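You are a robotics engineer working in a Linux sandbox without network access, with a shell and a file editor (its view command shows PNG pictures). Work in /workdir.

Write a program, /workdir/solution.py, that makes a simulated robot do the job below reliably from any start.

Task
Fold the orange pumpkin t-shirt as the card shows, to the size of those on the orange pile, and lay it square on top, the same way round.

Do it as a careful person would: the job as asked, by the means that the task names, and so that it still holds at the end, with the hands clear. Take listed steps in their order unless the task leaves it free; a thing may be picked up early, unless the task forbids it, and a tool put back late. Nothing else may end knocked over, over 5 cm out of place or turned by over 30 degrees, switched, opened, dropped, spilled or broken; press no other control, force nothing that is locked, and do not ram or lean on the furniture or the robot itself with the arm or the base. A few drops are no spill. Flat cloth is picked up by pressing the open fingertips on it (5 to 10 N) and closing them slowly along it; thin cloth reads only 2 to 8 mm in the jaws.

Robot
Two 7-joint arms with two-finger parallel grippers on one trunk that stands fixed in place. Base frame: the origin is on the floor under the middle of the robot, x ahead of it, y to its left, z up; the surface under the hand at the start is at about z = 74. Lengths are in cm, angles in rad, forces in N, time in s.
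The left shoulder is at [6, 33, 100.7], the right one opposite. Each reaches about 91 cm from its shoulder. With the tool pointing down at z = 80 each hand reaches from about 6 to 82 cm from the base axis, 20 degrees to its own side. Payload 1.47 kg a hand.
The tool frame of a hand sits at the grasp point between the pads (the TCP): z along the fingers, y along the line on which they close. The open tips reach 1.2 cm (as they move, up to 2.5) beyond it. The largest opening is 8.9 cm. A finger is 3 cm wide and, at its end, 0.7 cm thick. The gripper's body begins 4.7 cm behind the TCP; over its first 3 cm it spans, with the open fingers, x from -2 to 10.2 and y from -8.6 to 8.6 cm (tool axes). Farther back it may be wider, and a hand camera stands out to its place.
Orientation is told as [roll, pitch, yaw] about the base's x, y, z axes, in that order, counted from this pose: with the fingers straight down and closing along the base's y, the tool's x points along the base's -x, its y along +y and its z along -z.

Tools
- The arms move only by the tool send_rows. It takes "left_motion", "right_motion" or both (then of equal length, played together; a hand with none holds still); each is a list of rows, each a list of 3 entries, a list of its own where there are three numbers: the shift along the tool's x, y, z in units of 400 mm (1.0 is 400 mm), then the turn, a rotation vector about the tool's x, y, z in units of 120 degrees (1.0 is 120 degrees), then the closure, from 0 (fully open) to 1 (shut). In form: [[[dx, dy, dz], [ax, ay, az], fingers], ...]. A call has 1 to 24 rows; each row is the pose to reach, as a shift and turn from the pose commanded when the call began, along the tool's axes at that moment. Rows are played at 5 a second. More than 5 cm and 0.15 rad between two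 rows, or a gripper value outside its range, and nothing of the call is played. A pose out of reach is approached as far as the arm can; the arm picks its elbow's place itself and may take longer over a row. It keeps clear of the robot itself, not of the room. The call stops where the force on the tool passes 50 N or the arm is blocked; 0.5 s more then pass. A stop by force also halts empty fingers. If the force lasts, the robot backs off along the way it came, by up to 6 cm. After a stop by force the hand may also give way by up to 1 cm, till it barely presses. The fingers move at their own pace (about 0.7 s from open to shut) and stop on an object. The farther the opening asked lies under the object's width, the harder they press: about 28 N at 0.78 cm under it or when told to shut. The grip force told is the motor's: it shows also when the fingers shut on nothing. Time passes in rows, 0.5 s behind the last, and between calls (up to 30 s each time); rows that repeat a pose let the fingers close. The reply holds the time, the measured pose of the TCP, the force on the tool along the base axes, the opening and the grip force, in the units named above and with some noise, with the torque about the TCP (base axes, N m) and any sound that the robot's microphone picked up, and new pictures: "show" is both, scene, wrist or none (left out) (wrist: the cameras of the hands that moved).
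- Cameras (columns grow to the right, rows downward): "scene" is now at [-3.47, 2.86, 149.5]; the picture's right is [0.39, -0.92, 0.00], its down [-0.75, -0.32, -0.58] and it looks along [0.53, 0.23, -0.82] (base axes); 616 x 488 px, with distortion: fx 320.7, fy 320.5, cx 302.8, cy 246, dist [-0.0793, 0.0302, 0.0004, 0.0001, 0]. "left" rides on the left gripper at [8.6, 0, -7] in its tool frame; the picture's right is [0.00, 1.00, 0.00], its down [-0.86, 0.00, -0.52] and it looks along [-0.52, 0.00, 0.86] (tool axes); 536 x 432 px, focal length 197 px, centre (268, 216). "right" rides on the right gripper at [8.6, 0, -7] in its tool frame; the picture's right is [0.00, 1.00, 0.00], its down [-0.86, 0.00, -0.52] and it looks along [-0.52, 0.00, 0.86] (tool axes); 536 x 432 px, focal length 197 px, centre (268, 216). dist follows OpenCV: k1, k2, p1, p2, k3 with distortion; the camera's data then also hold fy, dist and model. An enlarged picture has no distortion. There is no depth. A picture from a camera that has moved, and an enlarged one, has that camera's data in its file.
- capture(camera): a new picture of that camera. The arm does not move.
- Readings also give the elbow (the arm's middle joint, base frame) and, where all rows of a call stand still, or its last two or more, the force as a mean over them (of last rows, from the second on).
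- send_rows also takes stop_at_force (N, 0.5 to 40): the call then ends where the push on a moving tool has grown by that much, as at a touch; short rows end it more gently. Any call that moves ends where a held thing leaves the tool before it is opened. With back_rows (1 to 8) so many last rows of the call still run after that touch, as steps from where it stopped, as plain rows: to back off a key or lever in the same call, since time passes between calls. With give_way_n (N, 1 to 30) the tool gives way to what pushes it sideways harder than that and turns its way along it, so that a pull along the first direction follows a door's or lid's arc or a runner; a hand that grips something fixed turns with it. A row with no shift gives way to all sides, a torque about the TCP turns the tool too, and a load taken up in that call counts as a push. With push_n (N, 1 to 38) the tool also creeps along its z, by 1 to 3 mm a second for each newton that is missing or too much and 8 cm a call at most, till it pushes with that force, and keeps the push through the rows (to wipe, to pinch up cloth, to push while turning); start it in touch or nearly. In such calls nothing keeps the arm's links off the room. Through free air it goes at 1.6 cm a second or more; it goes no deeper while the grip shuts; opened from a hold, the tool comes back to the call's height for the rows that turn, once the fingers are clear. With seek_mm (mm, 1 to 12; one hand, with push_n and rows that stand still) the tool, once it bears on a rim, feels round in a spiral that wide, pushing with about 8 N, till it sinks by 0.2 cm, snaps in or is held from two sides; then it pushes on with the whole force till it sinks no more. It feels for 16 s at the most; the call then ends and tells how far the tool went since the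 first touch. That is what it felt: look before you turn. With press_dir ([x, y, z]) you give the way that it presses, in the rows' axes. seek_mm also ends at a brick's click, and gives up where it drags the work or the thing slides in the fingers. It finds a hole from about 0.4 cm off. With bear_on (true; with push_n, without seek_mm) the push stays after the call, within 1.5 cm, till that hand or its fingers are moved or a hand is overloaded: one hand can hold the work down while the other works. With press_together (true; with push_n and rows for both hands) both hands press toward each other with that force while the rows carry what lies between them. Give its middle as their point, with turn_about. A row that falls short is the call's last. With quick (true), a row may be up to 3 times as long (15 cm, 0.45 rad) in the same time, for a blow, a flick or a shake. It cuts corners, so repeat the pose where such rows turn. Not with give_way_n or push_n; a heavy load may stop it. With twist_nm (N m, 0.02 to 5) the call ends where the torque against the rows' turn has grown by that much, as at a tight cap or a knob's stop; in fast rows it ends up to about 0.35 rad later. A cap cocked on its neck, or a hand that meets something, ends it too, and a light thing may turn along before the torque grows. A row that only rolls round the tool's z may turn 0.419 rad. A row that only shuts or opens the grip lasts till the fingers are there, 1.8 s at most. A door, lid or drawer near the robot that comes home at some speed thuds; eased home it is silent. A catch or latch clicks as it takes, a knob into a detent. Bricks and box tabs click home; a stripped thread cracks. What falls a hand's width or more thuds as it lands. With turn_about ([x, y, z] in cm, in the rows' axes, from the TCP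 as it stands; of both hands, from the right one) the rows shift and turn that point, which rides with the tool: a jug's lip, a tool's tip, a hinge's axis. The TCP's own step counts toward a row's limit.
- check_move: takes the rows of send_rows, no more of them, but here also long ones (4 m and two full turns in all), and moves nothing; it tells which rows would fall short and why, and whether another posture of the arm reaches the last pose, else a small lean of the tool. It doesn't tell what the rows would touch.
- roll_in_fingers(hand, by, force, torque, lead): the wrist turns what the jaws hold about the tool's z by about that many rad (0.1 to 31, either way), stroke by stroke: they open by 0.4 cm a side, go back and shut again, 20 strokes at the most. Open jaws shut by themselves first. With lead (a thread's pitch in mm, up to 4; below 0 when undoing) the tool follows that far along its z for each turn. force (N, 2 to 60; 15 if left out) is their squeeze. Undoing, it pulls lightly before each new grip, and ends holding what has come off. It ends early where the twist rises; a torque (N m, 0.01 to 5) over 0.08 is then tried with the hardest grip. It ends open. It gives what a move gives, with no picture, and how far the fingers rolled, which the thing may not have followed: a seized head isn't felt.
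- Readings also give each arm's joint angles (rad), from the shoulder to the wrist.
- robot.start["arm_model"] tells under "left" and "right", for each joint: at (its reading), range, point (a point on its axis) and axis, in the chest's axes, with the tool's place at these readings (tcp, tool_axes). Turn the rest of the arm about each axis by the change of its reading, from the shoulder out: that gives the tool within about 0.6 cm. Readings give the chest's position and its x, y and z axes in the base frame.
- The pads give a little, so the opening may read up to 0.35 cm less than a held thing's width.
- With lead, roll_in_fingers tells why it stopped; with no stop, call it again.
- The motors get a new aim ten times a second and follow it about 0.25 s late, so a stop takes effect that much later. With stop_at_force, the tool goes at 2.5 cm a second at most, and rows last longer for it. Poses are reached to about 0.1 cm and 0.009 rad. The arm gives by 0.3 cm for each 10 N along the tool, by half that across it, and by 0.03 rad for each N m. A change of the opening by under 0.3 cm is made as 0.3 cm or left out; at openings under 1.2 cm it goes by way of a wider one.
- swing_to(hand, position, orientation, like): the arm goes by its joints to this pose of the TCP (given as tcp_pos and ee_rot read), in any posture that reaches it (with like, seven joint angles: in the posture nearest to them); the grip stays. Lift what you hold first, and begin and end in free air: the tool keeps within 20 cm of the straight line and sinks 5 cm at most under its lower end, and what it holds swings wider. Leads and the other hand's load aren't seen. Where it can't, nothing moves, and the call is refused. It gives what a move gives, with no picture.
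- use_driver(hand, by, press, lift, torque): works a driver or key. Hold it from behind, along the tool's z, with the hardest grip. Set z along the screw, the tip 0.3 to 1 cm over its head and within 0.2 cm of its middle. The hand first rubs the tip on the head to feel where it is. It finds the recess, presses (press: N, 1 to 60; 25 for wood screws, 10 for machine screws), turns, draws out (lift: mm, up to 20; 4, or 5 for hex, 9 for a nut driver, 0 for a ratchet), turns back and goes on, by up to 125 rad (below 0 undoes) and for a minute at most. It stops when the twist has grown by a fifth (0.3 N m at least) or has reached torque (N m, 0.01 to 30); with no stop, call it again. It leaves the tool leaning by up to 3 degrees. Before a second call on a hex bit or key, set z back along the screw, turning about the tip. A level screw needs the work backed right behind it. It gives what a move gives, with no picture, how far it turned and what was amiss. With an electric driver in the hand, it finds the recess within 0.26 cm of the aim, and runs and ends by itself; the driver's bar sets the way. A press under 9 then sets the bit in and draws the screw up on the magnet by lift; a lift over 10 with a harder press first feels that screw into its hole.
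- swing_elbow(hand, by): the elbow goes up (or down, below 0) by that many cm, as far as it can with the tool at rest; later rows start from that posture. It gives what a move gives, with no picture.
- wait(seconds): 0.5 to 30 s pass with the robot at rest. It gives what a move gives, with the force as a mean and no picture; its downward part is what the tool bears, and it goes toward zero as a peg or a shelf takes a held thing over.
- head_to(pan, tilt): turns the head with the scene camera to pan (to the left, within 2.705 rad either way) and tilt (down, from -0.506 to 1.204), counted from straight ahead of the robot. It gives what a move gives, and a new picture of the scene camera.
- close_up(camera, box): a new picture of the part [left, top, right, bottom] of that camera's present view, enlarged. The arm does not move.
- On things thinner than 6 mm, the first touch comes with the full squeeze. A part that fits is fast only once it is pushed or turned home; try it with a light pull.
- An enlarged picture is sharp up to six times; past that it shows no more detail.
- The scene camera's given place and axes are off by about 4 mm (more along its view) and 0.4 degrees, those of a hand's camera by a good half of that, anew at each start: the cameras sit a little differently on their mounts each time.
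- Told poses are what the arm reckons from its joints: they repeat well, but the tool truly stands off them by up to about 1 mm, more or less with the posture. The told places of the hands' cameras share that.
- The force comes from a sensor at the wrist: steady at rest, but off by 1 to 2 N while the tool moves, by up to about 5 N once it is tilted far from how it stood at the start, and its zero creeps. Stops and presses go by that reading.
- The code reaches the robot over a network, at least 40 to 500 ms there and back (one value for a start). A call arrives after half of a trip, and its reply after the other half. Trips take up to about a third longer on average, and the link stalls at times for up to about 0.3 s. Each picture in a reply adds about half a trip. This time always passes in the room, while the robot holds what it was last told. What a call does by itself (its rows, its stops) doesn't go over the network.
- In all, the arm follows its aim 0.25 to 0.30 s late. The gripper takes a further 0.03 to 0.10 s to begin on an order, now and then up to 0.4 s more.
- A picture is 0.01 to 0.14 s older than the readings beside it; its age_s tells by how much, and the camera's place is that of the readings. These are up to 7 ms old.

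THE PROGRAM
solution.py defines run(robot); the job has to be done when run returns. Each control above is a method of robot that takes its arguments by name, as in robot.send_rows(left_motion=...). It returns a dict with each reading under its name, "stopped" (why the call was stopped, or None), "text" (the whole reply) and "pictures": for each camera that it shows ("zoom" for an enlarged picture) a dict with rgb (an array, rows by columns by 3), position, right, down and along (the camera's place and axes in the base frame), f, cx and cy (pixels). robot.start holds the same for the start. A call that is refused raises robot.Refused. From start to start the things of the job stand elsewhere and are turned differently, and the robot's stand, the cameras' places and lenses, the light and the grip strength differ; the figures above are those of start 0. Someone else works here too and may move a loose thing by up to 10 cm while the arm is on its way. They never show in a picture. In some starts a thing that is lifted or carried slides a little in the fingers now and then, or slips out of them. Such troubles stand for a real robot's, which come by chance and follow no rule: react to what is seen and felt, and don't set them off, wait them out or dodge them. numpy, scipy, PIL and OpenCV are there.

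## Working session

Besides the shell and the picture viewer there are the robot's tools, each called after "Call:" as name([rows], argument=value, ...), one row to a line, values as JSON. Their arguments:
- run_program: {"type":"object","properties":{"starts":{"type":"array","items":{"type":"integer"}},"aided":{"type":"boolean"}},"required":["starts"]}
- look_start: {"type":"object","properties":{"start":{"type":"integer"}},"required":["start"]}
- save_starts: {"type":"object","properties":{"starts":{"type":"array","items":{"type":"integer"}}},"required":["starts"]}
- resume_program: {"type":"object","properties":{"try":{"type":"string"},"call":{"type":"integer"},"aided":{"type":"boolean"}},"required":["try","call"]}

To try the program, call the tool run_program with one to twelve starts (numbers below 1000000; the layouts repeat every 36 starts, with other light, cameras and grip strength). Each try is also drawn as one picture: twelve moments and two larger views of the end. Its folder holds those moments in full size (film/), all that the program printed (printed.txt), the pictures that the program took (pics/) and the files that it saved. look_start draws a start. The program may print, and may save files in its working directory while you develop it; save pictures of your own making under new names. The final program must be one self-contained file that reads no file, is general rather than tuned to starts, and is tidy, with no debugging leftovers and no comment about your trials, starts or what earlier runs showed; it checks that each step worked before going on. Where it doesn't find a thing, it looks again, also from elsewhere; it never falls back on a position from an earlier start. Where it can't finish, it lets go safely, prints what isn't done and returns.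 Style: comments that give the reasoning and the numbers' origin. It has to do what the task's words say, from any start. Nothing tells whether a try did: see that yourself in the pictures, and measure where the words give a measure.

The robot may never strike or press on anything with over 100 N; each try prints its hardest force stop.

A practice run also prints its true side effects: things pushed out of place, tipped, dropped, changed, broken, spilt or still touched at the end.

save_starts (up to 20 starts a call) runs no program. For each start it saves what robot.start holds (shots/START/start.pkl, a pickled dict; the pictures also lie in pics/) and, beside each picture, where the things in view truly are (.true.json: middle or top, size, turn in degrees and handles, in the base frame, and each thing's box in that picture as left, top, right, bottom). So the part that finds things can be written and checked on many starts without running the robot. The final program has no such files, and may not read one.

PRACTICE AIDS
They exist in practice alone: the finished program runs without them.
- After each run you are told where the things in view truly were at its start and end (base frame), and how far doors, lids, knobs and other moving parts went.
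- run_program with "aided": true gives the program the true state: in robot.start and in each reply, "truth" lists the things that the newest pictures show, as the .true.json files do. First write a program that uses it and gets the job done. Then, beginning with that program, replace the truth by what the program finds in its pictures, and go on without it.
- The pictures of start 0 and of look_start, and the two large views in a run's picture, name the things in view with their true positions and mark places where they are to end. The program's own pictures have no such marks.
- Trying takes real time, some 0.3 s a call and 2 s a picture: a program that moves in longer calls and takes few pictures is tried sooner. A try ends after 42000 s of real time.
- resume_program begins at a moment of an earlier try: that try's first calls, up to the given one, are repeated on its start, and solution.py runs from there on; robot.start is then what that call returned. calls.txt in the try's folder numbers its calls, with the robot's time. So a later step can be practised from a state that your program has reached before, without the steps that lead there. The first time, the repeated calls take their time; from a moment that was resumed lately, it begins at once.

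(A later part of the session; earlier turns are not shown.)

```bash
cd /workdir && wc -l src/*.py && cat src/a_head.py src/b_arms.py
```

```text
   42 src/a_head.py
  245 src/b_arms.py
  158 src/c_eyes.py
  447 src/d_job.py
   17 src/e_run.py
  909 total
"""Fold the pumpkin t-shirt as its card shows and lay it square on the pile.

Places on the table are complex numbers x + iy (cm, base frame), so that multiplying by a
unit number turns them. Places on the shirt are u + iv: u runs from the middle of the hem to
the collar and v to the left of that, seen from above. Heights count from the table top.
"""
from collections import namedtuple
from contextlib import suppress

import cv2
import numpy as np
from scipy.spatial import cKDTree
from scipy.spatial.transform import Rotation

DEG = np.pi / 180
TABLE = 74.0
OPEN = 8.9
HANDS = ("left", "right")
SIDE = {"left": 1, "right": -1}
SHOULDER = {"left": np.array([6, 33, 100.7]), "right": np.array([6, -33, 100.7])}
TOOL_DOWN = np.diag([-1.0, 1.0, -1.0])  # the tool's axes where ee_rot reads zero
# Travelling heights. A swing may sink by 5 cm and still passes over the stack; the left hand keeps
# higher, as its forearm at times lies over the right one's wrist.
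CLEAR = {"left": 19.0, "right": 13.5}


class Failed(Exception):
    """A step did not work out."""


def unit(z):
    return z / abs(z)


def turn(angle):
    return np.exp(1j * angle)


def xy(z):
    return np.stack([np.real(z), np.imag(z)], -1)


# ---------------------------------------------------------------------------- the arms

class Pose(namedtuple("Pose", "at z yaw lean gap", defaults=(0j, OPEN))):
    """A hand: place and height of its fingertips, the bearing of its camera (not wrapped, as
    the wrist cannot spin on), where the fingers point (direction times angle), and the opening."""

    def frame(self):
        """The TCP and the tool's axes."""
        axes = (lean_turn(self.lean) * Rotation.from_euler("z", self.yaw - np.pi)).as_matrix() @ TOOL_DOWN
        tip = np.array([self.at.real, self.at.imag, TABLE + self.z])
        return tip - tip_length(self.gap) * axes[:, 2], axes

    def moved(self, by=0j, up=0.0, **changes):
        return self._replace(at=self.at + by, z=self.z + up)._replace(**changes)

    def high(self, hand):
        return self._replace(z=max(self.z, CLEAR[hand]))

    def distance(self, other):
        return np.hypot(abs(other.at - self.at), other.z - self.z)

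    def toward(self, other, part):
        return Pose(*(a + part * (b - a) for a, b in zip(self, other)))


PARKED = Pose(35 - 27j, 20, 60 * DEG)  # the right hand, out of the left one's way
# In the tool's axes, with their radii: the fingers' links, the camera, the body up to the wrist.
HAND_BALLS = np.array([[0, 6, -5, 2.6], [0, -6, -5, 2.6], [7.5, 0, -8, 3.3],
                       [0, 0, -10, 5], [0, 0, -17, 4.5], [0, 0, -24, 4.5]])


def lean_turn(lean):
    return Rotation.from_rotvec([lean.imag, -lean.real, 0])


def tip_length(gap):
    """How far the tips reach beyond the TCP; the fingers swing on links (measured by touch)."""
    return np.interp(gap, [0, 2, 4, 6, OPEN], [2.5, 2.56, 2.43, 2.14, 1.24])


def outward(hand, at):
    return unit(at - complex(*SHOULDER[hand][:2]))


def strain(hand, pose):
    """1 where a pose lies too far for the arm, -1 where it lies too near, else 0."""
    tcp, axes = pose.frame()
    # By the arm model, the wrist lies 24.7 cm behind the TCP and 7.6 cm aside, and from 13.4 to
    # 64.9 cm from the shoulder. With the wrist far ahead, hand and forearm come into one line,
    # and there the arm's joints flip.
    x, y, ahead = axes.T @ (tcp - SHOULDER[hand]) - [0, 0, 24.7]
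    span = np.hypot(np.hypot(x, y) - 7.6, ahead)
    return 1 if span > 63 else -1 if span < 16 or ahead > span ** 2 / 100 else 0


def in_reach(hand, pose, way=None):
    """The pose with its fingers leant outward (or that way) or back, as little as reaching it takes."""
    way = strain(hand, pose) * (way or outward(hand, pose.at))
    for angle in np.arange(0, 60 * DEG, DEG):
        leant = pose._replace(lean=pose.lean + angle * way)
        if not strain(hand, leant):
            return leant
    raise Failed(f"the {hand} hand cannot reach ({pose.at.real:.0f}, {pose.at.imag:.0f})")


def limbs(hand, pose):
    """Centres and radii of balls that fill the hand and, with the elbow upright, the forearm."""
    tcp, axes = pose.frame()
    x, y, _ = axes.T @ (SHOULDER[hand] - tcp)
    wrist = tcp + axes @ [*xy(7.6 * unit(complex(x, y))), -24.7]
    back = SHOULDER[hand] - wrist
    span = np.linalg.norm(back)
    # The elbow lies 29.8 cm from the shoulder and 35.1 cm from the wrist; the forearm runs over it.
    slope = (np.arcsin(back[2] / span) + 13 * DEG
             + np.arccos(min(1.0, (span ** 2 + 35.1 ** 2 - 29.8 ** 2) / (2 * 35.1 * span))))
    forearm = 34 * np.array([*xy(unit(complex(*back[:2])) * np.cos(slope)), np.sin(slope)])
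    return (np.vstack([tcp + HAND_BALLS[:, :3] @ axes.T, np.linspace(wrist, wrist + forearm, 8)]),
            np.append(HAND_BALLS[:, 3], [4.5] * 8))


def room_between(poses):
    """The least distance between the two arms."""
    (left, left_radii), (right, right_radii) = (limbs(hand, poses[hand]) for hand in HANDS)
    return (np.linalg.norm(left[:, None] - right, axis=2) - left_radii[:, None] - right_radii).min()


def look_pose(at, yaw, height):
    """The camera at that height over a place; leant so that the fingers hide little round it."""
    pose = Pose(at, height, yaw, 12 * DEG * turn(yaw))
    tcp, axes = pose.frame()
    camera = tcp + axes @ [8.6, 0, -7]
    return pose.moved(at - complex(*camera[:2]), TABLE + height - camera[2])


def closing_along(way, about):
    """The yaw nearest to about at which the fingers close along that way."""
    return about + (np.angle(way) - about) % np.pi - np.pi / 2


class Arms:
    """Moves the hands through Poses. Rows count from the commanded pose, so that is kept here."""

    def __init__(self, robot):
        self.robot = robot
        self.reading = robot.wait(seconds=0.5)
        self.pose = {hand: self.measured(hand) for hand in HANDS}

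    def order(self, control, **arguments):
        try:
            self.reading = control(**arguments)
        except self.robot.Refused as refusal:
            raise Failed(str(refusal)) from refusal

    def measured(self, hand):
        rot = Rotation.from_euler("xyz", self.reading[hand + "_ee_rot"])
        fingers = rot.apply([0, 0, -1])
        gap = self.reading[hand + "_finger_gap"]
        tip = self.reading[hand + "_tcp_pos"] + tip_length(gap) * fingers
        at = complex(*tip[:2])
        lean = turn(np.arctan2(fingers[1], fingers[0])) * np.arccos(min(1.0, -fingers[2]))
        yaw = (lean_turn(lean).inv() * rot).as_rotvec()[2] + np.pi
        # The last joint tells which way round the wrist is wound.
        wound = np.angle(outward(hand, at)) + SIDE[hand] * self.reading[hand + "_joint angles"][6]
        return Pose(at, tip[2] - TABLE, wound + np.angle(turn(yaw - wound)), lean, gap)

    def move(self, ways, speed=20.0, rows=1, push=None):
        """Take each hand through its Pose or list of Poses, in step, at speed (cm/s) and in at
        least so many rows a leg. With push (N) the hands bear down with that force meanwhile."""
        ways = {hand: [self.pose[hand]] + [in_reach(hand, p) for p in ([way] if isinstance(way, Pose) else way)]
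                for hand, way in ways.items()}
        steps = []
        for leg in range(1, len(next(iter(ways.values())))):
            count = rows
            for a, b in (way[leg - 1:leg + 1] for way in ways.values()):
                length = max(a.distance(b), np.linalg.norm(b.frame()[0] - a.frame()[0]))
                angle = np.hypot(b.yaw - a.yaw, abs(b.lean - a.lean))
                # Five rows a second; a row may turn 0.15 rad.
                count = max(count, int(np.ceil(max(5 * length / speed, angle / 0.125))))
            steps += [{hand: way[leg - 1].toward(way[leg], (i + 1) / count) for hand, way in ways.items()}
                      for i in range(count)]
        # With both arms under way, the robot does not keep them apart by itself.
        if min(room_between({**self.pose, **step}) for step in steps) < min(0, room_between(self.pose) - 0.3):
            raise Failed("the arms would meet")
        for first in range(0, len(steps), 24):
            self.send(steps[first:first + 24], push)

    def send(self, steps, push):
        call = {"push_n": push} if push else {}
        for hand in steps[0]:
            origin, axes = self.pose[hand].frame()
            call[hand + "_motion"] = []
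            for step in steps:
                tcp, goal = step[hand].frame()
                call[hand + "_motion"].append([
                    (axes.T @ (tcp - origin) / 40).tolist(),
                    (Rotation.from_matrix(axes.T @ goal).as_rotvec() / (120 * DEG)).tolist(),
                    float(np.clip(1 - step[hand].gap / OPEN, 0, 1))])
        self.order(self.robot.send_rows, **call)
        trouble = self.reading["stopped"]
        for hand, goal in steps[-1].items():
            now = self.measured(hand)
            if push:
                # The hand has crept along its fingers, and the arm gives by 0.03 cm for each N.
                fingers = goal.frame()[1][:, 2]
                crept = (now.z - goal.z) / fingers[2] + 0.03 * self.reading[hand + "_force"][2]
                goal = goal.moved(crept * complex(*fingers[:2]), crept * fingers[2])
            if now.distance(goal) > 1.2:
                trouble = trouble or f"the {hand} hand fell short"
            self.pose[hand] = goal
        if trouble:
            for hand in steps[0]:
                self.pose[hand] = self.measured(hand)._replace(gap=self.pose[hand].gap)
            raise Failed(trouble)

    def settle(self):
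        """Let the free hands come to rest and take over where they truly are."""
        self.order(self.robot.wait, seconds=0.5)
        for hand in HANDS:
            now = self.measured(hand)
            self.pose[hand] = self.pose[hand]._replace(at=now.at, z=now.z)

    def swing(self, hand, pose):
        """Go to a pose in free air by the joints, with the elbow up and the forearm not twisted."""
        pose = in_reach(hand, pose)
        tcp, axes = pose.frame()
        bearing = np.angle(outward(hand, pose.at))
        self.order(self.robot.swing_to, hand=hand, position=tcp.tolist(),
                   orientation=Rotation.from_matrix(axes @ TOOL_DOWN).as_euler("xyz").tolist(),
                   like=[bearing, -0.3, 0, 2.2, 0, 1.1, SIDE[hand] * (pose.yaw - bearing)])
        self.pose[hand] = (self.measured(hand) if self.reading["stopped"] else pose)._replace(gap=self.pose[hand].gap)

    def raise_elbow(self, hand):
        """Rows let the elbow wander, till it meets the trunk or the other arm: set it upright."""
        joints = self.reading[hand + "_joint angles"]
        if max(abs(joints[2]), abs(joints[4])) > 1.15 or joints[5] < 0:
            with suppress(Failed):
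                self.swing(hand, self.pose[hand])

    def rise(self):
        """Take the empty hands straight up, clear of everything on the table."""
        low = {hand: pose.high(hand) for hand, pose in self.pose.items() if pose.z < CLEAR[hand] - 1}
        if low:
            self.move(low)

    def fly(self, hand, goal):
        """Take one hand through free air; where its posture stops it, by its joints."""
        self.raise_elbow(hand)
        try:
            self.move({hand: goal})
        except Failed as trouble:
            if "force" in str(trouble):
                raise
            self.swing(hand, goal)
        self.raise_elbow(hand)

    def travel(self, goals):
        """Bring the left hand, or both, to their goals. The right one leaves first and comes last,
        straight sideways, so that the left one has the room to itself."""
        aside = -15j
        self.rise()
        if self.pose["right"].distance(PARKED) > 2:
            if self.pose["right"].at.imag > PARKED.at.imag + 10:
                self.move({"right": self.pose["right"].moved(aside)})
            self.fly("right", PARKED)
        self.fly("left", goals["left"].high("left"))
        if "right" in goals:
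            self.fly("right", goals["right"].high("right").moved(aside))
            self.move({"right": goals["right"].high("right")}, 12)
        if goals["left"].z < CLEAR["left"]:
            self.move(goals)

    def press(self, goals, force):
        """Set the fingertips down from the goals, which lie about 1 cm over the cloth."""
        self.travel(goals)
        for _ in range(6):
            self.move({hand: self.pose[hand] for hand in goals}, rows=5, push=force)
            if all(self.reading[hand + "_force"][2] > 0.6 * force for hand in goals):
                return
        raise Failed("the fingers found nothing to press on")

    def holds(self, hand):
        """Shut on nothing, the jaws read 0; on this cloth 0.1 cm or more."""
        return self.reading[hand + "_finger_gap"] > 0.04
```

View /tmp/a.png

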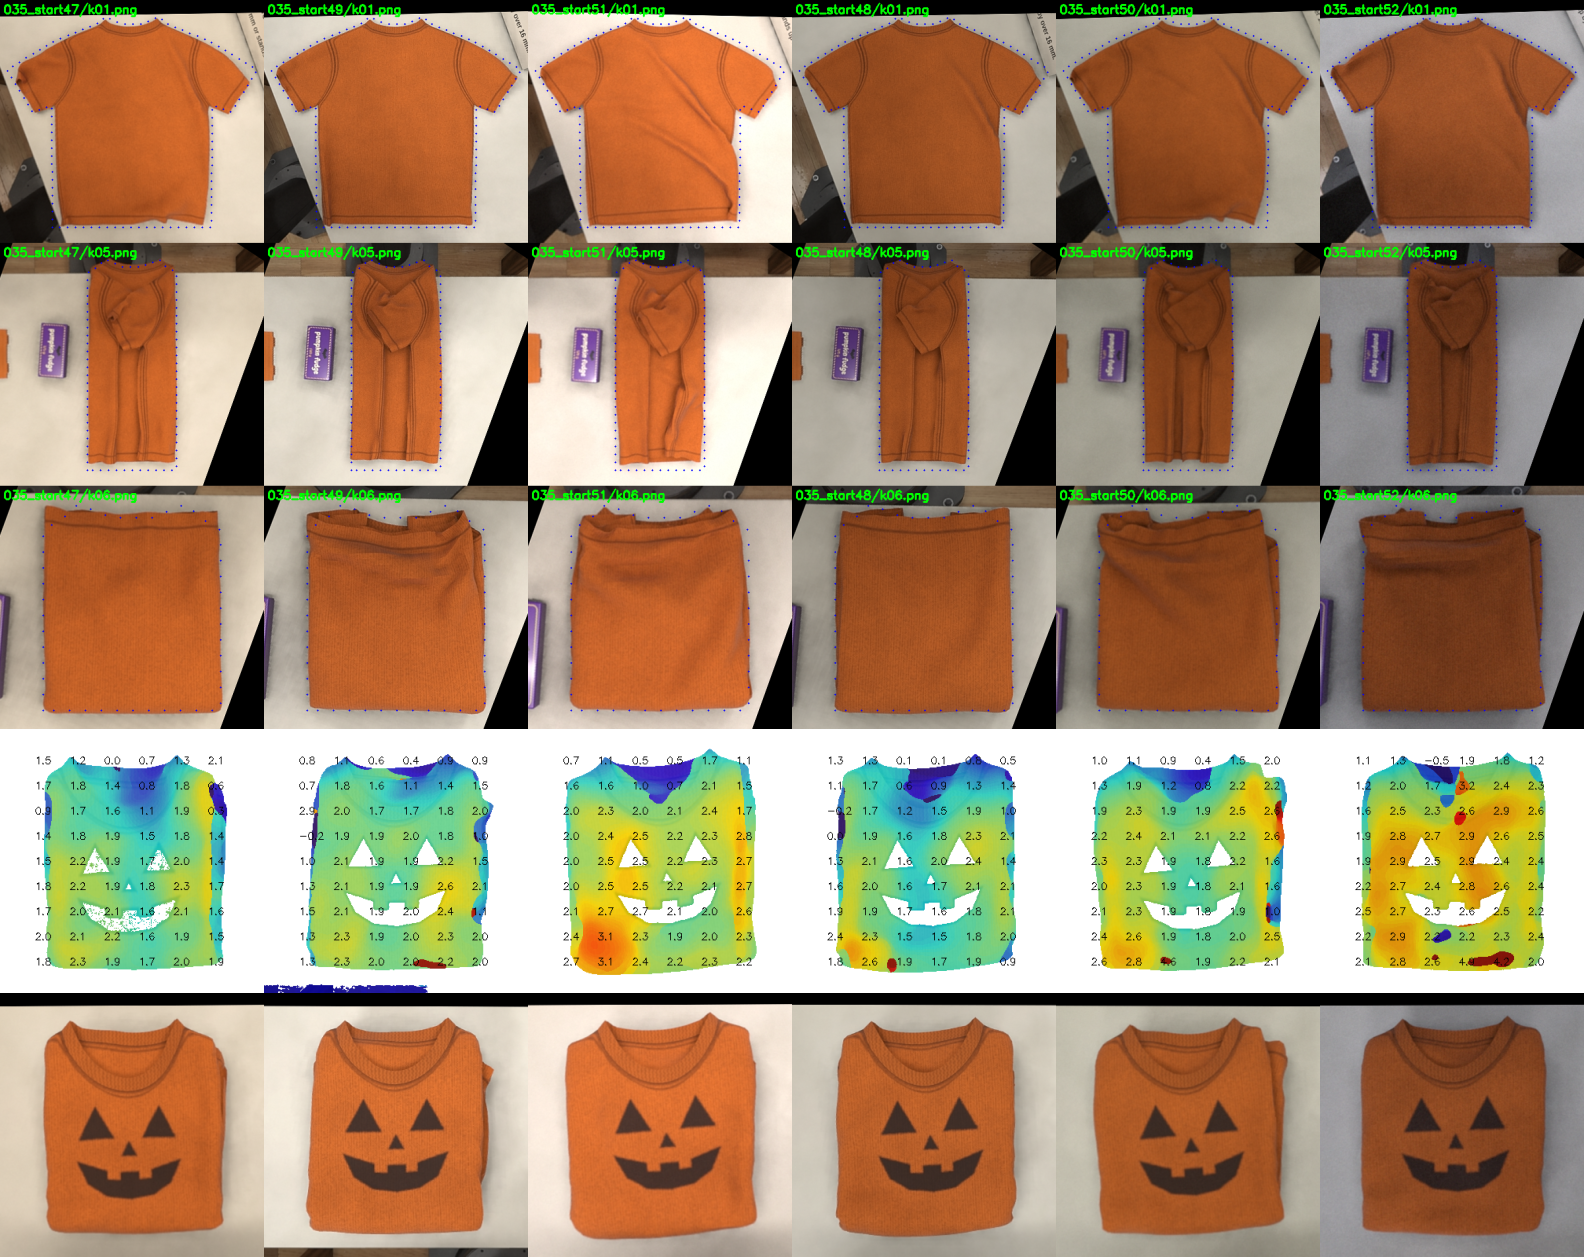

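```bash
cd /workdir && cat src/c_eyes.py src/e_run.py
```

```text
# ---------------------------------------------------------------------------- the pictures

CELL = 0.2  # cm; about what a pixel covers from the heights that the hand looks from
PLAN = np.arange(10, 100, CELL)[:, None] + 1j * np.arange(-35, 105, CELL)


def closed_line(corners):
    """Points every half centimetre round a polygon."""
    ring = np.append(corners, corners[0])
    run = np.append(0, np.cumsum(abs(np.diff(ring))))
    return np.interp(np.arange(0, run[-1], 0.5), run, ring)


def pattern(left, right):
    """An outline from the corners of its two halves, each given from hem to collar."""
    return closed_line(np.concatenate([left, np.conj(right[::-1])]))


# The spread shirt as measured from above: hem corner, armpit, the sleeve's two corners,
# shoulder, neck.
HEM, CUFF_LOW, CUFF_TOP, NECK = 15.05j, 21.8 + 18.9j, 29.8 + 23.7j, 39.85 + 5.05j
OPEN_HALF = np.array([HEM, 23 + 15.2j, CUFF_LOW, CUFF_TOP, 35.2 + 14.7j, 38.6 + 6.4j, NECK, 38.5 + 2j])
WIDTH, LENGTH = 16.8, 19.6  # folded: the card asks for 16.5 x 19.8 cm
FOLDED_HALF = np.array([0.5j * WIDTH, 37.3 + 0.5j * WIDTH, *OPEN_HALF[-3:]])
SPREAD = pattern(OPEN_HALF, OPEN_HALF)
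ONE_SIDE_IN = pattern(FOLDED_HALF, OPEN_HALF)
STRIP = pattern(FOLDED_HALF, FOLDED_HALF)
PACKET_HALF = np.append(0.5j * WIDTH, FOLDED_HALF[1:] - NECK.real + LENGTH) - LENGTH / 2
PACKET = pattern(PACKET_HALF, PACKET_HALF)  # counted from its middle


def area(outline):
    return cv2.contourArea(xy(outline).astype(np.float32))


def cells(points):
    """Rows and columns of the plan."""
    return np.round(xy(points - PLAN[0, 0]) / CELL).astype(np.int32)


class Shape(namedtuple("Shape", "origin along outline model misfit")):
    """Cloth as found: its frame, its outline in that frame, and how far (cm) that strays from a model."""

    def place(self, point):
        return self.origin + self.along * point

    def bearing(self):
        """The collar's direction, counted from -90 to 270 degrees: the shirt is turned only in between."""
        return np.angle(self.along / 1j) + np.pi / 2

    def reframed(self, origin, toward):
        """The same cloth in a frame that runs from one of its points toward another."""
        along = unit(toward - origin)
        return self._replace(origin=self.place(origin), along=self.along * along, outline=(self.outline - origin) / along)

    def corner(self, near, way, radius=5.0):
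        """The point of the outline round near that lies farthest that way."""
        distance = abs(self.outline - near)
        points = self.outline[distance < distance.min() + radius]
        reach = (points / unit(way)).real
        return points[reach > reach.max() - 0.15].mean()

    def edge(self, near, way):
        """Where a finger's width (3 cm) going that way through near leaves the cloth."""
        way = unit(way)
        points = (self.outline - near) / way
        points = points[(abs(points.imag) < 1.5) & (abs(points.real) < 6)]
        if not len(points):
            raise Failed("the cloth's edge is not where its shape says")
        return near + way * np.percentile(points.real, 60)


def fit(outline, model, bearings):
    """Lay the model on the outline by closest points, from each of these first bearings."""
    tree = cKDTree(xy(outline))
    shapes = []
    for along in bearings:
        near = outline
        for _ in range(40):
            origin = near.mean() - along * model.mean()
            near = outline[tree.query(xy(origin + along * model))[1]]
            along = unit(np.vdot(model - model.mean(), near - near.mean()))
        own = (outline - origin) / along
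        misses = np.append(abs(origin + along * model - near), cKDTree(xy(model)).query(xy(own))[0])
        shapes.append(Shape(origin, along, own, model, np.sqrt(np.mean(misses ** 2))))
    return min(shapes, key=lambda shape: shape.misfit)


def colour_cast(rgb):
    """In a picture of the whole table, the palest part is its top, which is nearly white."""
    pale = np.min(rgb, axis=2)
    white = np.median(np.asarray(rgb)[pale >= np.percentile(pale, 88)], axis=0)
    return white / white[0]


class View:
    """A hand camera's picture, redrawn as a plan of the level at some height over the table."""

    def __init__(self, picture, height=0.3):
        self.picture = picture
        rays = np.dstack([PLAN.real, PLAN.imag, np.full(PLAN.shape, TABLE + height)]) - picture["position"]
        depth = np.maximum(rays @ picture["along"], 1e-3)
        column, row = ((picture[centre] - 0.5 + picture["f"] * (rays @ picture[axis]) / depth).astype(np.float32)
                       for centre, axis in (("cx", "right"), ("cy", "down")))
        plan = cv2.remap(np.asarray(picture["rgb"], np.float32), column, row, cv2.INTER_LINEAR)
        self.rgb = cv2.GaussianBlur(plan, (0, 0), 0.8) + 1
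        red, green, blue = np.moveaxis(self.rgb, 2, 0)
        self.light = self.rgb.max(2)
        self.colourful = 1 - self.rgb.min(2) / self.light
        # Ratios hold in any light: blue to red is 0.25 on the cloth and over 0.8 on the table.
        self.orange = (blue < 0.52 * red) & (green < 0.7 * red) & (blue < green) & (red > 50)

    def outlines(self, mask, least):
        """The outlines of the mask's patches of at least that area (cm2), the largest first."""
        mask = cv2.morphologyEx(mask.astype(np.uint8), cv2.MORPH_OPEN, np.ones((3, 3), np.uint8))
        rings = cv2.findContours(mask, cv2.RETR_EXTERNAL, cv2.CHAIN_APPROX_NONE)[0]
        return [PLAN[ring[:, 0, 1], ring[:, 0, 0]] for ring in sorted(rings, key=cv2.contourArea, reverse=True)
                if cv2.contourArea(ring) * CELL ** 2 >= least]

    def ink(self, outline):
        """The points of the black print inside an outline."""
        inside = cv2.fillPoly(np.zeros(PLAN.shape, np.uint8), [cells(outline)[:, ::-1].copy()], 1)
        inside = cv2.erode(inside, np.ones((15, 15), np.uint8)) > 0  # rims lie in shadow
        # The print has 0.4 of the cloth's brightness and, unlike a shadow, less colour: 0.6 against 0.8.
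        return PLAN[inside & (self.light < 0.62 * np.median(self.light[inside]))
                    & (self.colourful < np.median(self.colourful[inside]) - 0.08)]

    def pictured(self, points):
        """Those of the points that lie well inside the picture."""
        return points[cv2.erode(self.light, np.ones((9, 9), np.uint8))[tuple(cells(points).T)] > 5]

    def strays(self, outline):
        """How far (cm) the cloth's edge near the camera lies from where an outline has it."""
        near = outline[abs(outline - complex(*self.picture["position"][:2])) < 11]
        near = near[self.light[tuple(cells(near).T)] > 70]  # not behind the black fingers, nor outside the picture
        edges = self.outlines(self.orange, 2)
        if not edges:
            return np.inf
        return np.percentile(cKDTree(xy(np.concatenate(edges))).query(xy(near))[0], 80) if len(near) else 0.0

    def printed(self, outline):
        """Whether the face shows: it covers about 20 cm2."""
        return len(self.ink(outline)) * CELL ** 2 > 6

    def paleness(self, at):
        """The green of each cell against that of the table round a place."""
        green = self.rgb[..., 1]
        table = (self.colourful < 0.3) & (self.light > 60) & (abs(PLAN - at) < 25)
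        return green / np.median(green[table])

    def table_edge(self, at):
        """The x at which the pale table top ends, between that place and the robot."""
        beside = abs(PLAN[0].imag - at.imag) < 30
        share = ((self.colourful < 0.3) & (self.paleness(at) > 0.65))[:, beside].mean(1)
        x = PLAN[:, 0].real
        off = x[(share < 0.2) & (x < at.real - 10)]
        return off.max() if len(off) else None



def run(robot):
    job = Job(robot)
    try:
        job.survey()
        job.fold_and_lay()
        job.smooth_stack()
    except Failed as trouble:
        print(f"Not done: the shirt does not lie folded and square on the pile, as {trouble}.")
    try:
        job.set_down()
        if job.home:
            job.return_pile()
        job.arms.rise()
    except Failed as trouble:
        print(f"Not done: the pile is not back in its place with the hands clear, as {trouble}.")
```

```bash
cd /workdir && cat src/d_job.py
```

```text
# ---------------------------------------------------------------------------- the job

# Lying nearly across the robot, the shirt has its hem by the right hand and its sleeves by the
# left one, and just fits between the table's edge and the card, which stands 45 cm behind that.
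LAID_ALONG = turn(70 * DEG)
HEM_WIDTH = 15.4  # the hem end is folded narrower, so that it stays hidden under the front
SPACING = 6.0  # hands back to back stand this far to either side of the middle
SPLAY = 4 * DEG  # and they lean apart, for the wrists are thicker than the hands
PILE_TOP = 4.0
MOVED = 1.7  # seen from two places, an edge that has not moved agrees to about 1 cm

Grip = namedtuple("Grip", "edge inward yaw bite lean", defaults=(0j,))


def eased(count):
    """Parts of a way, up to 1, that begin and end slowly."""
    part = np.arange(1, count + 1) / count
    return part * part * (3 - 2 * part)


class Job:
    def __init__(self, robot):
        self.robot = robot
        self.arms = Arms(robot)
        self.cast = None  # of the left camera's colours
        self.edge = None  # x of the table's near edge
        self.limit = None  # y of the nearest thing to the right of the shirt
        self.shirt = None  # its Shape, as last seen
        self.face_up = None
        self.pile = None  # the pile's Shape, as last seen
        self.home = None  # and where it belongs, while it is away from there
        self.laid = False
        self.doubted = None  # an outline that seemed to have moved

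    # ------------------------------------------------------------------------ looking

    def picture(self):
        """A picture of the left hand's camera, freed of its colour cast."""
        picture = self.robot.capture(camera="left")["pictures"]["left"]
        if self.cast is None:
            self.cast = colour_cast(picture["rgb"])
        return dict(picture, rgb=picture["rgb"] / self.cast)

    def look(self, at, yaw, height):
        """A picture from over a place."""
        self.arms.travel({"left": look_pose(at, yaw, height)})
        self.arms.settle()
        return self.picture()

    def cloths(self, view, least):
        """Outlines of orange things on the table; the floor beyond it is nearly orange too."""
        return view.outlines(view.orange & (PLAN.real > self.edge), least)

    def piles(self, view):
        """Folded shirts, face up. Their print lies toward the fold, away from the collar."""
        return [fit(o, PACKET, [unit(o.mean() - view.ink(o).mean())])
                for o in self.cloths(view, 200) if area(o) < 550 and view.printed(o)]

    def survey(self):
        """Find the table's edge, the shirt, the room there is beside it, and the pile."""
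        for at in (55 + 30j, 55 + 48j, 48 + 15j):
            view = View(self.look(at, 0, 58))
            self.edge = view.table_edge(at)
            if self.edge is None:
                continue
            shapes = [fit(o, SPREAD, turn(np.arange(8) * 45 * DEG)) for o in self.cloths(view, 700)]
            self.shirt = min(shapes, key=lambda shape: shape.misfit, default=None)
            self.pile = min(self.piles(View(view.picture, PILE_TOP)), key=lambda shape: shape.misfit, default=self.pile)
            if self.pile is None or self.shirt is None or self.shirt.misfit > 1.5:
                continue
            outline = self.shirt.place(self.shirt.outline)
            beside = (abs(PLAN.real - self.edge - 21) < 19) & (PLAN.imag < outline.imag.min() - 1)
            things = view.outlines(beside & (view.paleness(at) < 0.55), 10)
            self.limit = max([outline.imag.min() - 20] + [thing.imag.max() for thing in things])
            self.face_up = view.printed(outline)
            return
        raise Failed("the spread shirt or its pile is not to be seen")

    def see_shirt(self, middle, along):
        """Look at the shirt, which should lie about there, and tell by its area how far it is folded."""
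        for height in (46, 56, 46):
            view = View(self.look(middle, 70 * DEG, height), 0.8)
            outlines = [o for o in self.cloths(view, 200)
                        if o.mean().imag > self.limit and (area(o) > 550 or not view.printed(o))]
            if not outlines:
                middle = (middle + complex(self.edge + 20, self.limit + 30)) / 2
                continue
            outline = min(outlines, key=lambda o: abs(o.mean() - middle))
            model = min((SPREAD, ONE_SIDE_IN, STRIP, PACKET), key=lambda m: abs(area(m) - area(outline)))
            shirt = fit(outline, model, along * turn(np.array([0, 0.5, 1])))
            if abs(outline.mean() - middle) < 12 and shirt.misfit < 2.2:
                self.shirt, self.face_up = shirt, view.printed(outline)
                return
            middle = outline.mean()
        raise Failed("the shirt does not lie in any shape of the card")

    def see_pile(self, near):
        """Look straight down on the pile, so that its sides add nothing to its outline."""
        for height in (40, 40, 56, 40):
            view = View(self.look(near, 0, height), PILE_TOP + 1.5 * self.laid)
            pile = min(self.piles(view), key=lambda shape: abs(shape.origin - near), default=None)
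            if pile is None:
                continue
            if abs(pile.origin - near) < 5 and pile.misfit < 1.8:
                return pile
            near = pile.origin
        raise Failed("the pile is not to be seen")

    def keep_pile_in_sight(self):
        """If the pile has been moved, place it anew by what shows of it beside the hanging shirt."""
        pile, view = self.pile, View(self.picture(), PILE_TOP)
        if view.strays(pile.place(pile.outline)) < MOVED:
            return
        for outline in self.cloths(view, 80):
            back = fit(pile.outline, view.pictured(outline), [1 / pile.along])
            moved = pile._replace(origin=-back.origin / back.along, along=1 / back.along)
            if view.printed(outline) and view.strays(moved.place(moved.outline)) < 1:
                self.pile = moved
                return
        raise Failed("the pile does not lie where it was seen")

    # ------------------------------------------------------------------------ handling

    def press_on(self, shape, goals, force, height=0.8):
        """Set the fingers on a thing, and see that nobody has moved it while they were on their way."""
        self.arms.press(goals, force)
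        outline = shape.place(shape.outline)
        confirmed = self.doubted is not None and abs(self.doubted.mean() - outline.mean()) < 1
        if not confirmed and View(self.picture(), height).strays(outline) > MOVED:
            self.doubted = outline
            raise Failed("the cloth does not lie where it was seen")

    def pinch(self, grips):
        """Take edges of the cloth: one finger stands on it, bite from its edge, and stays there
        while the other one comes over the table from outside and sweeps the edge up against it."""
        outside = 0.9  # more than the pictures are off by
        arms = self.arms
        self.press_on(self.shirt, {
            hand: Pose(g.edge + g.inward * (g.bite - outside) / 2, 1.3, g.yaw, g.lean, g.bite + outside)
            for hand, g in grips.items()}, 7)
        arms.move({hand: arms.pose[hand].moved(g.inward * (arms.pose[hand].gap / 2 - 0.2), gap=0)
                   for hand, g in grips.items()}, rows=8, push=7)
        self.check_hold()

    def check_hold(self):
        for hand in HANDS:
            if not self.arms.holds(hand):
                raise Failed(f"the {hand} hand does not hold the shirt")

    def follow(self, stations, speed):
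        self.arms.move({hand: [station[hand] for station in stations] for hand in HANDS}, speed)

    def reached(self, stations):
        return int(np.argmin([station["left"].distance(self.arms.pose["left"]) for station in stations]))

    def lift(self, stations, speed, check=None):
        """Take the pinched cloth up. If a hand loses it or the check fails, put it back the way it came."""
        start = {hand: self.arms.pose[hand].moved(up=1.5) for hand in HANDS}
        try:
            self.follow(stations, speed)
            self.check_hold()
            if check:
                check()
        except Failed:
            self.follow(stations[:self.reached(stations)][::-1] + [start], speed)
            raise

    def lay(self, stations, speed):
        """Bring the held cloth down. If a hand loses it now, the other one goes on with it."""
        try:
            self.follow(stations, speed)
        except Failed:
            self.follow(stations[self.reached(stations):], speed)

    def let_go(self, away):
        """Open and draw off over the cloth's edge, which strokes the pinched lip flat."""
        arms = self.arms
        arms.move({hand: arms.pose[hand].moved(0.8 * away[hand], gap=3) for hand in HANDS}, rows=3)
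        arms.move({hand: arms.pose[hand].moved(4 * away[hand], 0.5) for hand in HANDS}, 10)

    def set_down(self):
        """After a mishap: lower whatever is still held, and open the hands."""
        arms = self.arms
        shut = {hand: pose for hand, pose in arms.pose.items() if pose.gap == 0}
        if shut:
            with suppress(Failed):
                arms.move({hand: pose._replace(z=min(pose.z, PILE_TOP + 3)) for hand, pose in shut.items()}, 10)
            arms.move({hand: arms.pose[hand]._replace(gap=4) for hand in shut}, rows=4)

    def slide(self, points, facing, frames):
        """Press both hands lightly on points of the shirt and slide it through (origin, bearing)s.
        The open fingers stand across the shirt, where they hold its flaps down."""
        arms, shirt = self.arms, self.shirt

        def pose(hand, origin, bearing, z):
            return Pose(origin + turn(bearing) * points[hand], z, bearing + facing)

        self.press_on(shirt, {hand: pose(hand, shirt.origin, shirt.bearing(), 1.2) for hand in HANDS}, 4)
        arms.move({hand: [pose(hand, *frame, arms.pose[hand].z) for frame in frames] for hand in HANDS}, 10, push=4)
        origin, bearing = frames[-1]
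        self.see_shirt(origin + turn(bearing) * shirt.model.mean(), turn(bearing))

    def pat(self, shape, points, gap, height):
        """Press the fingertips down to that height round each point; bends that are pressed stay flat."""
        yaw = closing_along(1j * shape.along, 45 * DEG)
        highs = [Pose(shape.place(point), height + 4, yaw, 0j, gap) for point in points]
        self.arms.travel({"left": highs[0]})
        # The arm follows late: pauses keep it from going sideways while it is down.
        self.arms.move({"left": [high.moved(up=up) for high in highs for up in (0, -4, -4, 0, 0)]}, 10, rows=2)

    def side_grip(self, near, inward, bite):
        """A grip on the shirt's edge near a point of it, with the camera toward the collar."""
        shirt = self.shirt
        way = shirt.along * unit(inward)
        return Grip(shirt.place(shirt.edge(near, -inward)), way, closing_along(way, shirt.bearing()), bite)

    def end_grips(self, near, bite, scoop=0):
        """Both hands, back to back, on the end of the shirt that lies away from the robot."""
        shirt = self.shirt
        ahead = -shirt.along
        return {hand: Grip(shirt.place(shirt.edge(near - 1j * SPACING * side, -1)), shirt.along,
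                           np.angle(ahead) + side * 90 * DEG, bite, -ahead * (scoop + 1j * side * SPLAY))
                for hand, side in SIDE.items()}

    # ------------------------------------------------------------------------ the card's steps

    def flip(self):
        """Lift the shirt by its right side till it hangs, and lay it down toward the robot."""
        arms, shirt = self.arms, self.shirt
        grips = {"left": self.side_grip(28.3 - 23j, 1j, 3), "right": self.side_grip(2 - HEM, 1j, 3)}
        self.pinch(grips)
        # It hangs with the collar end a little low, or the shoulders would curl round.
        tilt = turn(12 * DEG)
        first, last = shirt.along / tilt, LAID_ALONG * tilt
        origin = complex(self.edge + 15, self.limit + 7.5)
        start, end = arms.pose["right"].at, origin + LAID_ALONG * (2 + 12j)
        span = (arms.pose["left"].at - start) / first
        drop = ((shirt.place(shirt.outline) - start) / first).imag.max()
        swing = np.angle(last / first)
        near = 1j * last

        def both(at, z, swung, rolled, lean):
            """The right hand there, and the left one where the shirt, turned so far, has its grip."""
            poses = {}
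            for hand, grip in grips.items():
                offset = span if hand == "left" else 0j
                mirror = -2 * np.angle(grip.inward / (1j * first)) * rolled / 180
                poses[hand] = Pose(
                    at + first * turn(swing * swung) * complex(offset.real, offset.imag * np.cos(rolled * DEG)),
                    z - offset.imag * np.sin(rolled * DEG), grip.yaw + swing * swung + mirror, -near * lean * DEG, 0)
            return poses

        top = end - near * (drop - 1)
        self.lift([both(start, 2.2, 0, 20, 0), both(start + 3j * first, 10, 0.1, 60, 0),
                   both(0.55 * start + 0.45 * top, 0.75 * drop, 0.7, 80, 25), both(top, drop + 0.5, 1, 90, 40)], 16)
        self.lay([both(end - near * drop * out, drop * high, 1, rolled, lean) for out, high, rolled, lean in (
            (0.85, 0.9, 92, 40), (0.46, 0.53, 110, 30), (0.17, 0.24, 140, 15), (0, 0.07, 180, 0))], 16)
        self.let_go({hand: 1j * LAID_ALONG for hand in HANDS})
        self.see_shirt(origin + LAID_ALONG * SPREAD.mean(), LAID_ALONG)

    def fold_side(self, side):
        """Fold the left (1) or right (-1) side in, by its cuff and its hem corner."""
        arms, shirt = self.arms, self.shirt

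        def own(point):
            return complex(point.real, side * point.imag)

        # The middle line runs up to the collar: from the hem's middle, or beside the first fold.
        collar = (shirt.corner(NECK, 1 + 0.2j, 2.5) + shirt.corner(NECK.conjugate(), 1 - 0.2j, 2.5)) / 2
        left, right = shirt.edge(3 + (HEM if side > 0 else 0.5j * WIDTH), 1j), shirt.edge(3 - HEM, -1j)
        foot = (left + right) / 2 if side > 0 else left - 0.5j * HEM_WIDTH
        shirt = self.shirt = shirt.reframed(foot - 3, collar)
        grips = {"left": self.side_grip(own(0.35 * CUFF_LOW + 0.65 * CUFF_TOP), own(-1j * (CUFF_TOP - CUFF_LOW)), 3),
                 "right": self.side_grip(shirt.corner(own(HEM), own(-1 + 1j)) + 2, own(-1j), 2)}
        self.pinch(grips)
        # Each hand goes in an arc round a line a little outside the fold, since the bend takes up
        # cloth and letting go draws the sleeve on. The arc is flattened, so it never pulls taut.
        hinge = {"left": WIDTH / 2 + 0.95, "right": HEM_WIDTH / 2 + 0.2}
        landing = {"left": 1.7 if side > 0 else 2.3, "right": 1.7}  # the second sleeve lands on the first
        across = -1j * side * shirt.along

        def on_arc(hand, part):
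            start, grip = arms.pose[hand].at, grips[hand]
            radius = own((start - shirt.origin) / shirt.along).imag - hinge[hand]
            return Pose(start + across * radius * (1 - np.cos(np.pi * part)),
                        0.3 + (landing[hand] - 0.3) * part + 0.8 * radius * np.sin(np.pi * part),
                        grip.yaw - 2 * np.angle(grip.inward / across) * part, -across * 25 * DEG * part, 0)

        stations = [{hand: on_arc(hand, part) for hand in HANDS} for part in eased(14)]
        self.lift(stations[:4], 24)
        self.lay(stations[4:], 24)
        self.let_go({hand: -shirt.along * np.conj(grip.inward / shirt.along) for hand, grip in grips.items()})
        self.see_shirt(shirt.place((ONE_SIDE_IN if side > 0 else STRIP).mean()), shirt.along)

    def draw_near(self):
        """Bring the far sleeve away from the card, so that the hand has room over it. The fingers
        stand by the leading edge: cloth that is drawn stays smooth, cloth that is pushed rucks."""
        self.slide({"left": 32 + 1.8j, "right": 7 + 1.8j}, 0, [(complex(self.edge + 10.5, self.limit + 11), 83 * DEG)])

    def strip_origin(self, bearing):
        """Where the hem lies, for the strip to have that bearing and its collar by the table's edge."""
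        return complex(self.edge - 36 * np.cos(bearing) + 12 * np.sin(bearing), self.limit + 11.5)

    def turn_strip(self):
        """Swing the hem away from the robot, so that the hands can take it side by side."""
        if V["pat"]: self.pat(self.shirt, [24.5, 28, 31.5], 3.5, 0.6)
        bearings = np.linspace(self.shirt.bearing(), np.pi, 6)[1:]
        self.slide({"left": 31, "right": 6}, -np.pi, [(self.strip_origin(bearing), bearing) for bearing in bearings])

    def fold_hem(self):
        """Draw the strip straight and wholly onto the table, then bring the hem up to the collar."""
        arms, shirt = self.arms, self.shirt
        self.pinch(self.end_grips(0, 2.4))
        start = dict(arms.pose)
        pull, radius = 5.0, 16.4

        def station(angle):
            return {hand: pose.moved(shirt.along * (radius * (1 - np.cos(angle)) - pull),
                                     z=1.5 + 1.7 * angle / np.pi + 0.85 * radius * np.sin(angle),
                                     lean=pose.lean - shirt.along * 15 * DEG * (1 - angle / np.pi))
                    for hand, pose in start.items()}

        self.lift([station(angle * DEG) for angle in range(0, 91, 10)], 14)
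        self.lay([station(angle * DEG) for angle in range(100, 181, 10)], 14)
        self.let_go({hand: shirt.along for hand in HANDS})
        self.see_shirt(shirt.place(NECK.real - LENGTH / 2 - pull), shirt.along)

    def beside_shirt(self):
        """Where both hands reach the pile with their fingers leant alike, 3 cm from the folded shirt."""
        return complex(49, self.shirt.place(self.shirt.outline).imag.max() + WIDTH / 2 + 3)

    def fetch_pile(self):
        """The right hand cannot reach the pile: slide it beside the folded shirt for a while."""
        arms, pile = self.arms, self.pile
        self.press_on(pile, {"left": Pose(pile.origin, PILE_TOP + 0.5, pile.bearing())}, 4, PILE_TOP)
        self.home = self.home or pile
        self.pile = pile._replace(origin=self.beside_shirt())
        arms.move({"left": arms.pose["left"]._replace(at=self.pile.origin, yaw=0)}, 10, push=3)

    def turn_onto_pile(self):
        """Lift the folded shirt by its fold till it hangs, and lay it on the pile, collar first."""
        arms, shirt = self.arms, self.shirt
        self.pinch(self.end_grips(-LENGTH / 2, 3.1, 12 * DEG))
        self.lift([{hand: arms.pose[hand].moved(shirt.along * back, z=z) for hand in HANDS}
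                   for back, z in ((0.5, 4), (4, 11), (10, 17), (12, 21), (8, PILE_TOP + 21))],
                  14, self.keep_pile_in_sight)
        pile = self.pile

        def both(u, z, lean):
            poses = {hand: Pose(pile.place(u + 1j * SPACING * side), PILE_TOP + z,
                                pile.bearing() + side * 90 * DEG, pile.along * (lean * DEG - 1j * side * SPLAY), 0)
                     for hand, side in SIDE.items()}
            # Both hands lean alike, and only round the fold's own line, or they would wring it.
            more = in_reach("right", poses["right"], pile.along).lean - poses["right"].lean
            return {hand: pose._replace(lean=pose.lean + more) for hand, pose in poses.items()}

        self.lay([both(9.5, 21, 20), both(9.5, 17, 20)], 12)
        self.lay([both(2, 10, 20), both(-3, 4.5, 20), both(-7.2, 2.4, 20)], 9)
        arms.move({hand: arms.pose[hand].moved(-2.0 * pile.along, 0.8, gap=5) for hand in HANDS}, rows=4)
        self.laid = True
        arms.move({hand: arms.pose[hand].moved((2j * side - 2) * pile.along, 5, lean=0j)
                   for hand, side in SIDE.items()}, 10)

    def smooth_stack(self):
        """Pat the shirt flat, then measure the stack's outline against the bare pile's, by the card's 15 mm."""
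        pile = self.pile
        self.pile = self.see_pile(pile.origin)
        self.pat(self.pile, [u + v for u in (3.5, 0, -3.5, -7) for v in (1.7j, -1.7j)], 8, PILE_TOP + 0.9)
        stack = self.pile = self.see_pile(pile.origin)
        outline, bare = xy((stack.place(stack.outline) - pile.origin) / pile.along), xy(pile.outline)
        over = np.append(outline.max(0) - bare.max(0), bare.min(0) - outline.min(0)).max()
        length, width = np.ptp(outline, axis=0)
        print(f"The stack measures {width:.1f} x {length:.1f} cm; its edges are within {over:.1f} cm of the pile's.")
        if abs(np.angle(stack.along / pile.along)) > 10 * DEG:
            raise Failed("it lies askew")
        if max(over, abs(length - LENGTH), abs(width - WIDTH)) > 1.5:
            raise Failed("its size or its edges are off")

    def push_pile(self, goal, part, skew):
        """Push the pile by its lowest shirt, along that part of a smooth curve to the goal. The open
        fingers make a fence that steers it, as long as it goes the way that the fence faces.
        The top is turned by skew against the lowest shirt; gives the skew that is seen afterwards."""
        arms, pile = self.arms, self.pile
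        third = 1j * abs(goal.origin - pile.origin) / 3 / skew
        a, b, c, d = pile.origin, pile.place(third), goal.place(-third), goal.origin
        t = np.linspace(0, part, 13)
        middles = (1 - t) ** 3 * a + 3 * t * (1 - t) * ((1 - t) * b + t * c) + t ** 3 * d
        ways = unit((1 - t) ** 2 * (b - a) + 2 * t * (1 - t) * (c - b) + t ** 2 * (d - c))

        def fence(i, back=0.0):
            # Leant forward, the fingers touch only with their corners, half way up that shirt.
            return Pose(middles[i] + ways[i] * (0.7j - 10.35 - back), 0.65, np.angle(ways[i]), ways[i] * 16 * DEG)

        arms.travel({"left": fence(0, 4)})
        arms.move({"left": fence(0)}, 5)
        arms.move({"left": [fence(i) for i in range(1, len(t))]}, 9)
        arms.move({"left": fence(-1, 4)}, 10)
        self.pile = self.see_pile(middles[-1])
        return turn(np.clip(np.angle(1j * self.pile.along / ways[-1]), -5 * DEG, 5 * DEG))

    def return_pile(self):
        """Push the pile back to where it stood, with a look on the way."""
        home, skew = self.home, 1
        for _ in range(4):
            pile = self.pile
            way = (home.origin - pile.origin) / pile.along
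            if way.imag < 1.5:
                break
            # The fence loses the pile in bends of under about 17 cm radius.
            aside, angle = way.imag ** 2 / 100, way.imag / 60
            goal = pile._replace(origin=pile.place(np.clip(way.real, -aside, aside) + 1j * way.imag),
                                 along=pile.along * turn(np.clip(np.angle(home.along / pile.along), -angle, angle)))
            try:
                skew = self.push_pile(goal, 0.65 if way.imag > 28 else 1, skew)
            except Failed:
                self.pile = self.see_pile(self.arms.pose["left"].at + 10j)
        if abs(self.pile.origin - home.origin) > 4 or abs(np.angle(self.pile.along / home.along)) > 20 * DEG:
            raise Failed("it has strayed from the fingers")

    def next_step(self):
        """Do what the shirt, as it was last seen, calls for."""
        shirt = self.shirt
        if shirt.model is SPREAD:
            self.flip() if self.face_up else self.fold_side(1)
        elif shirt.model is ONE_SIDE_IN:
            self.draw_near() if shirt.place(CUFF_TOP.conjugate()).real > self.edge + 41 else self.fold_side(-1)
        elif shirt.model is STRIP:
            astray = abs(shirt.origin - self.strip_origin(np.pi)) > 4 or abs(shirt.bearing() - np.pi) > 10 * DEG
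            self.turn_strip() if astray else self.fold_hem()
        else:
            self.pile = self.see_pile(self.pile.origin)
            self.fetch_pile() if abs(self.pile.origin - self.beside_shirt()) > 3 else self.turn_onto_pile()

    def fold_and_lay(self):
        for _ in range(14):  # eight steps, and some to spare
            try:
                self.next_step()
            except Failed as trouble:
                print(f"Looking again, as {trouble}.")
                self.set_down()
                if not self.laid:
                    self.see_shirt(self.shirt.place(self.shirt.outline.mean()), self.shirt.along)
            if self.laid:
                return
        raise Failed("too many steps have gone wrong")
```

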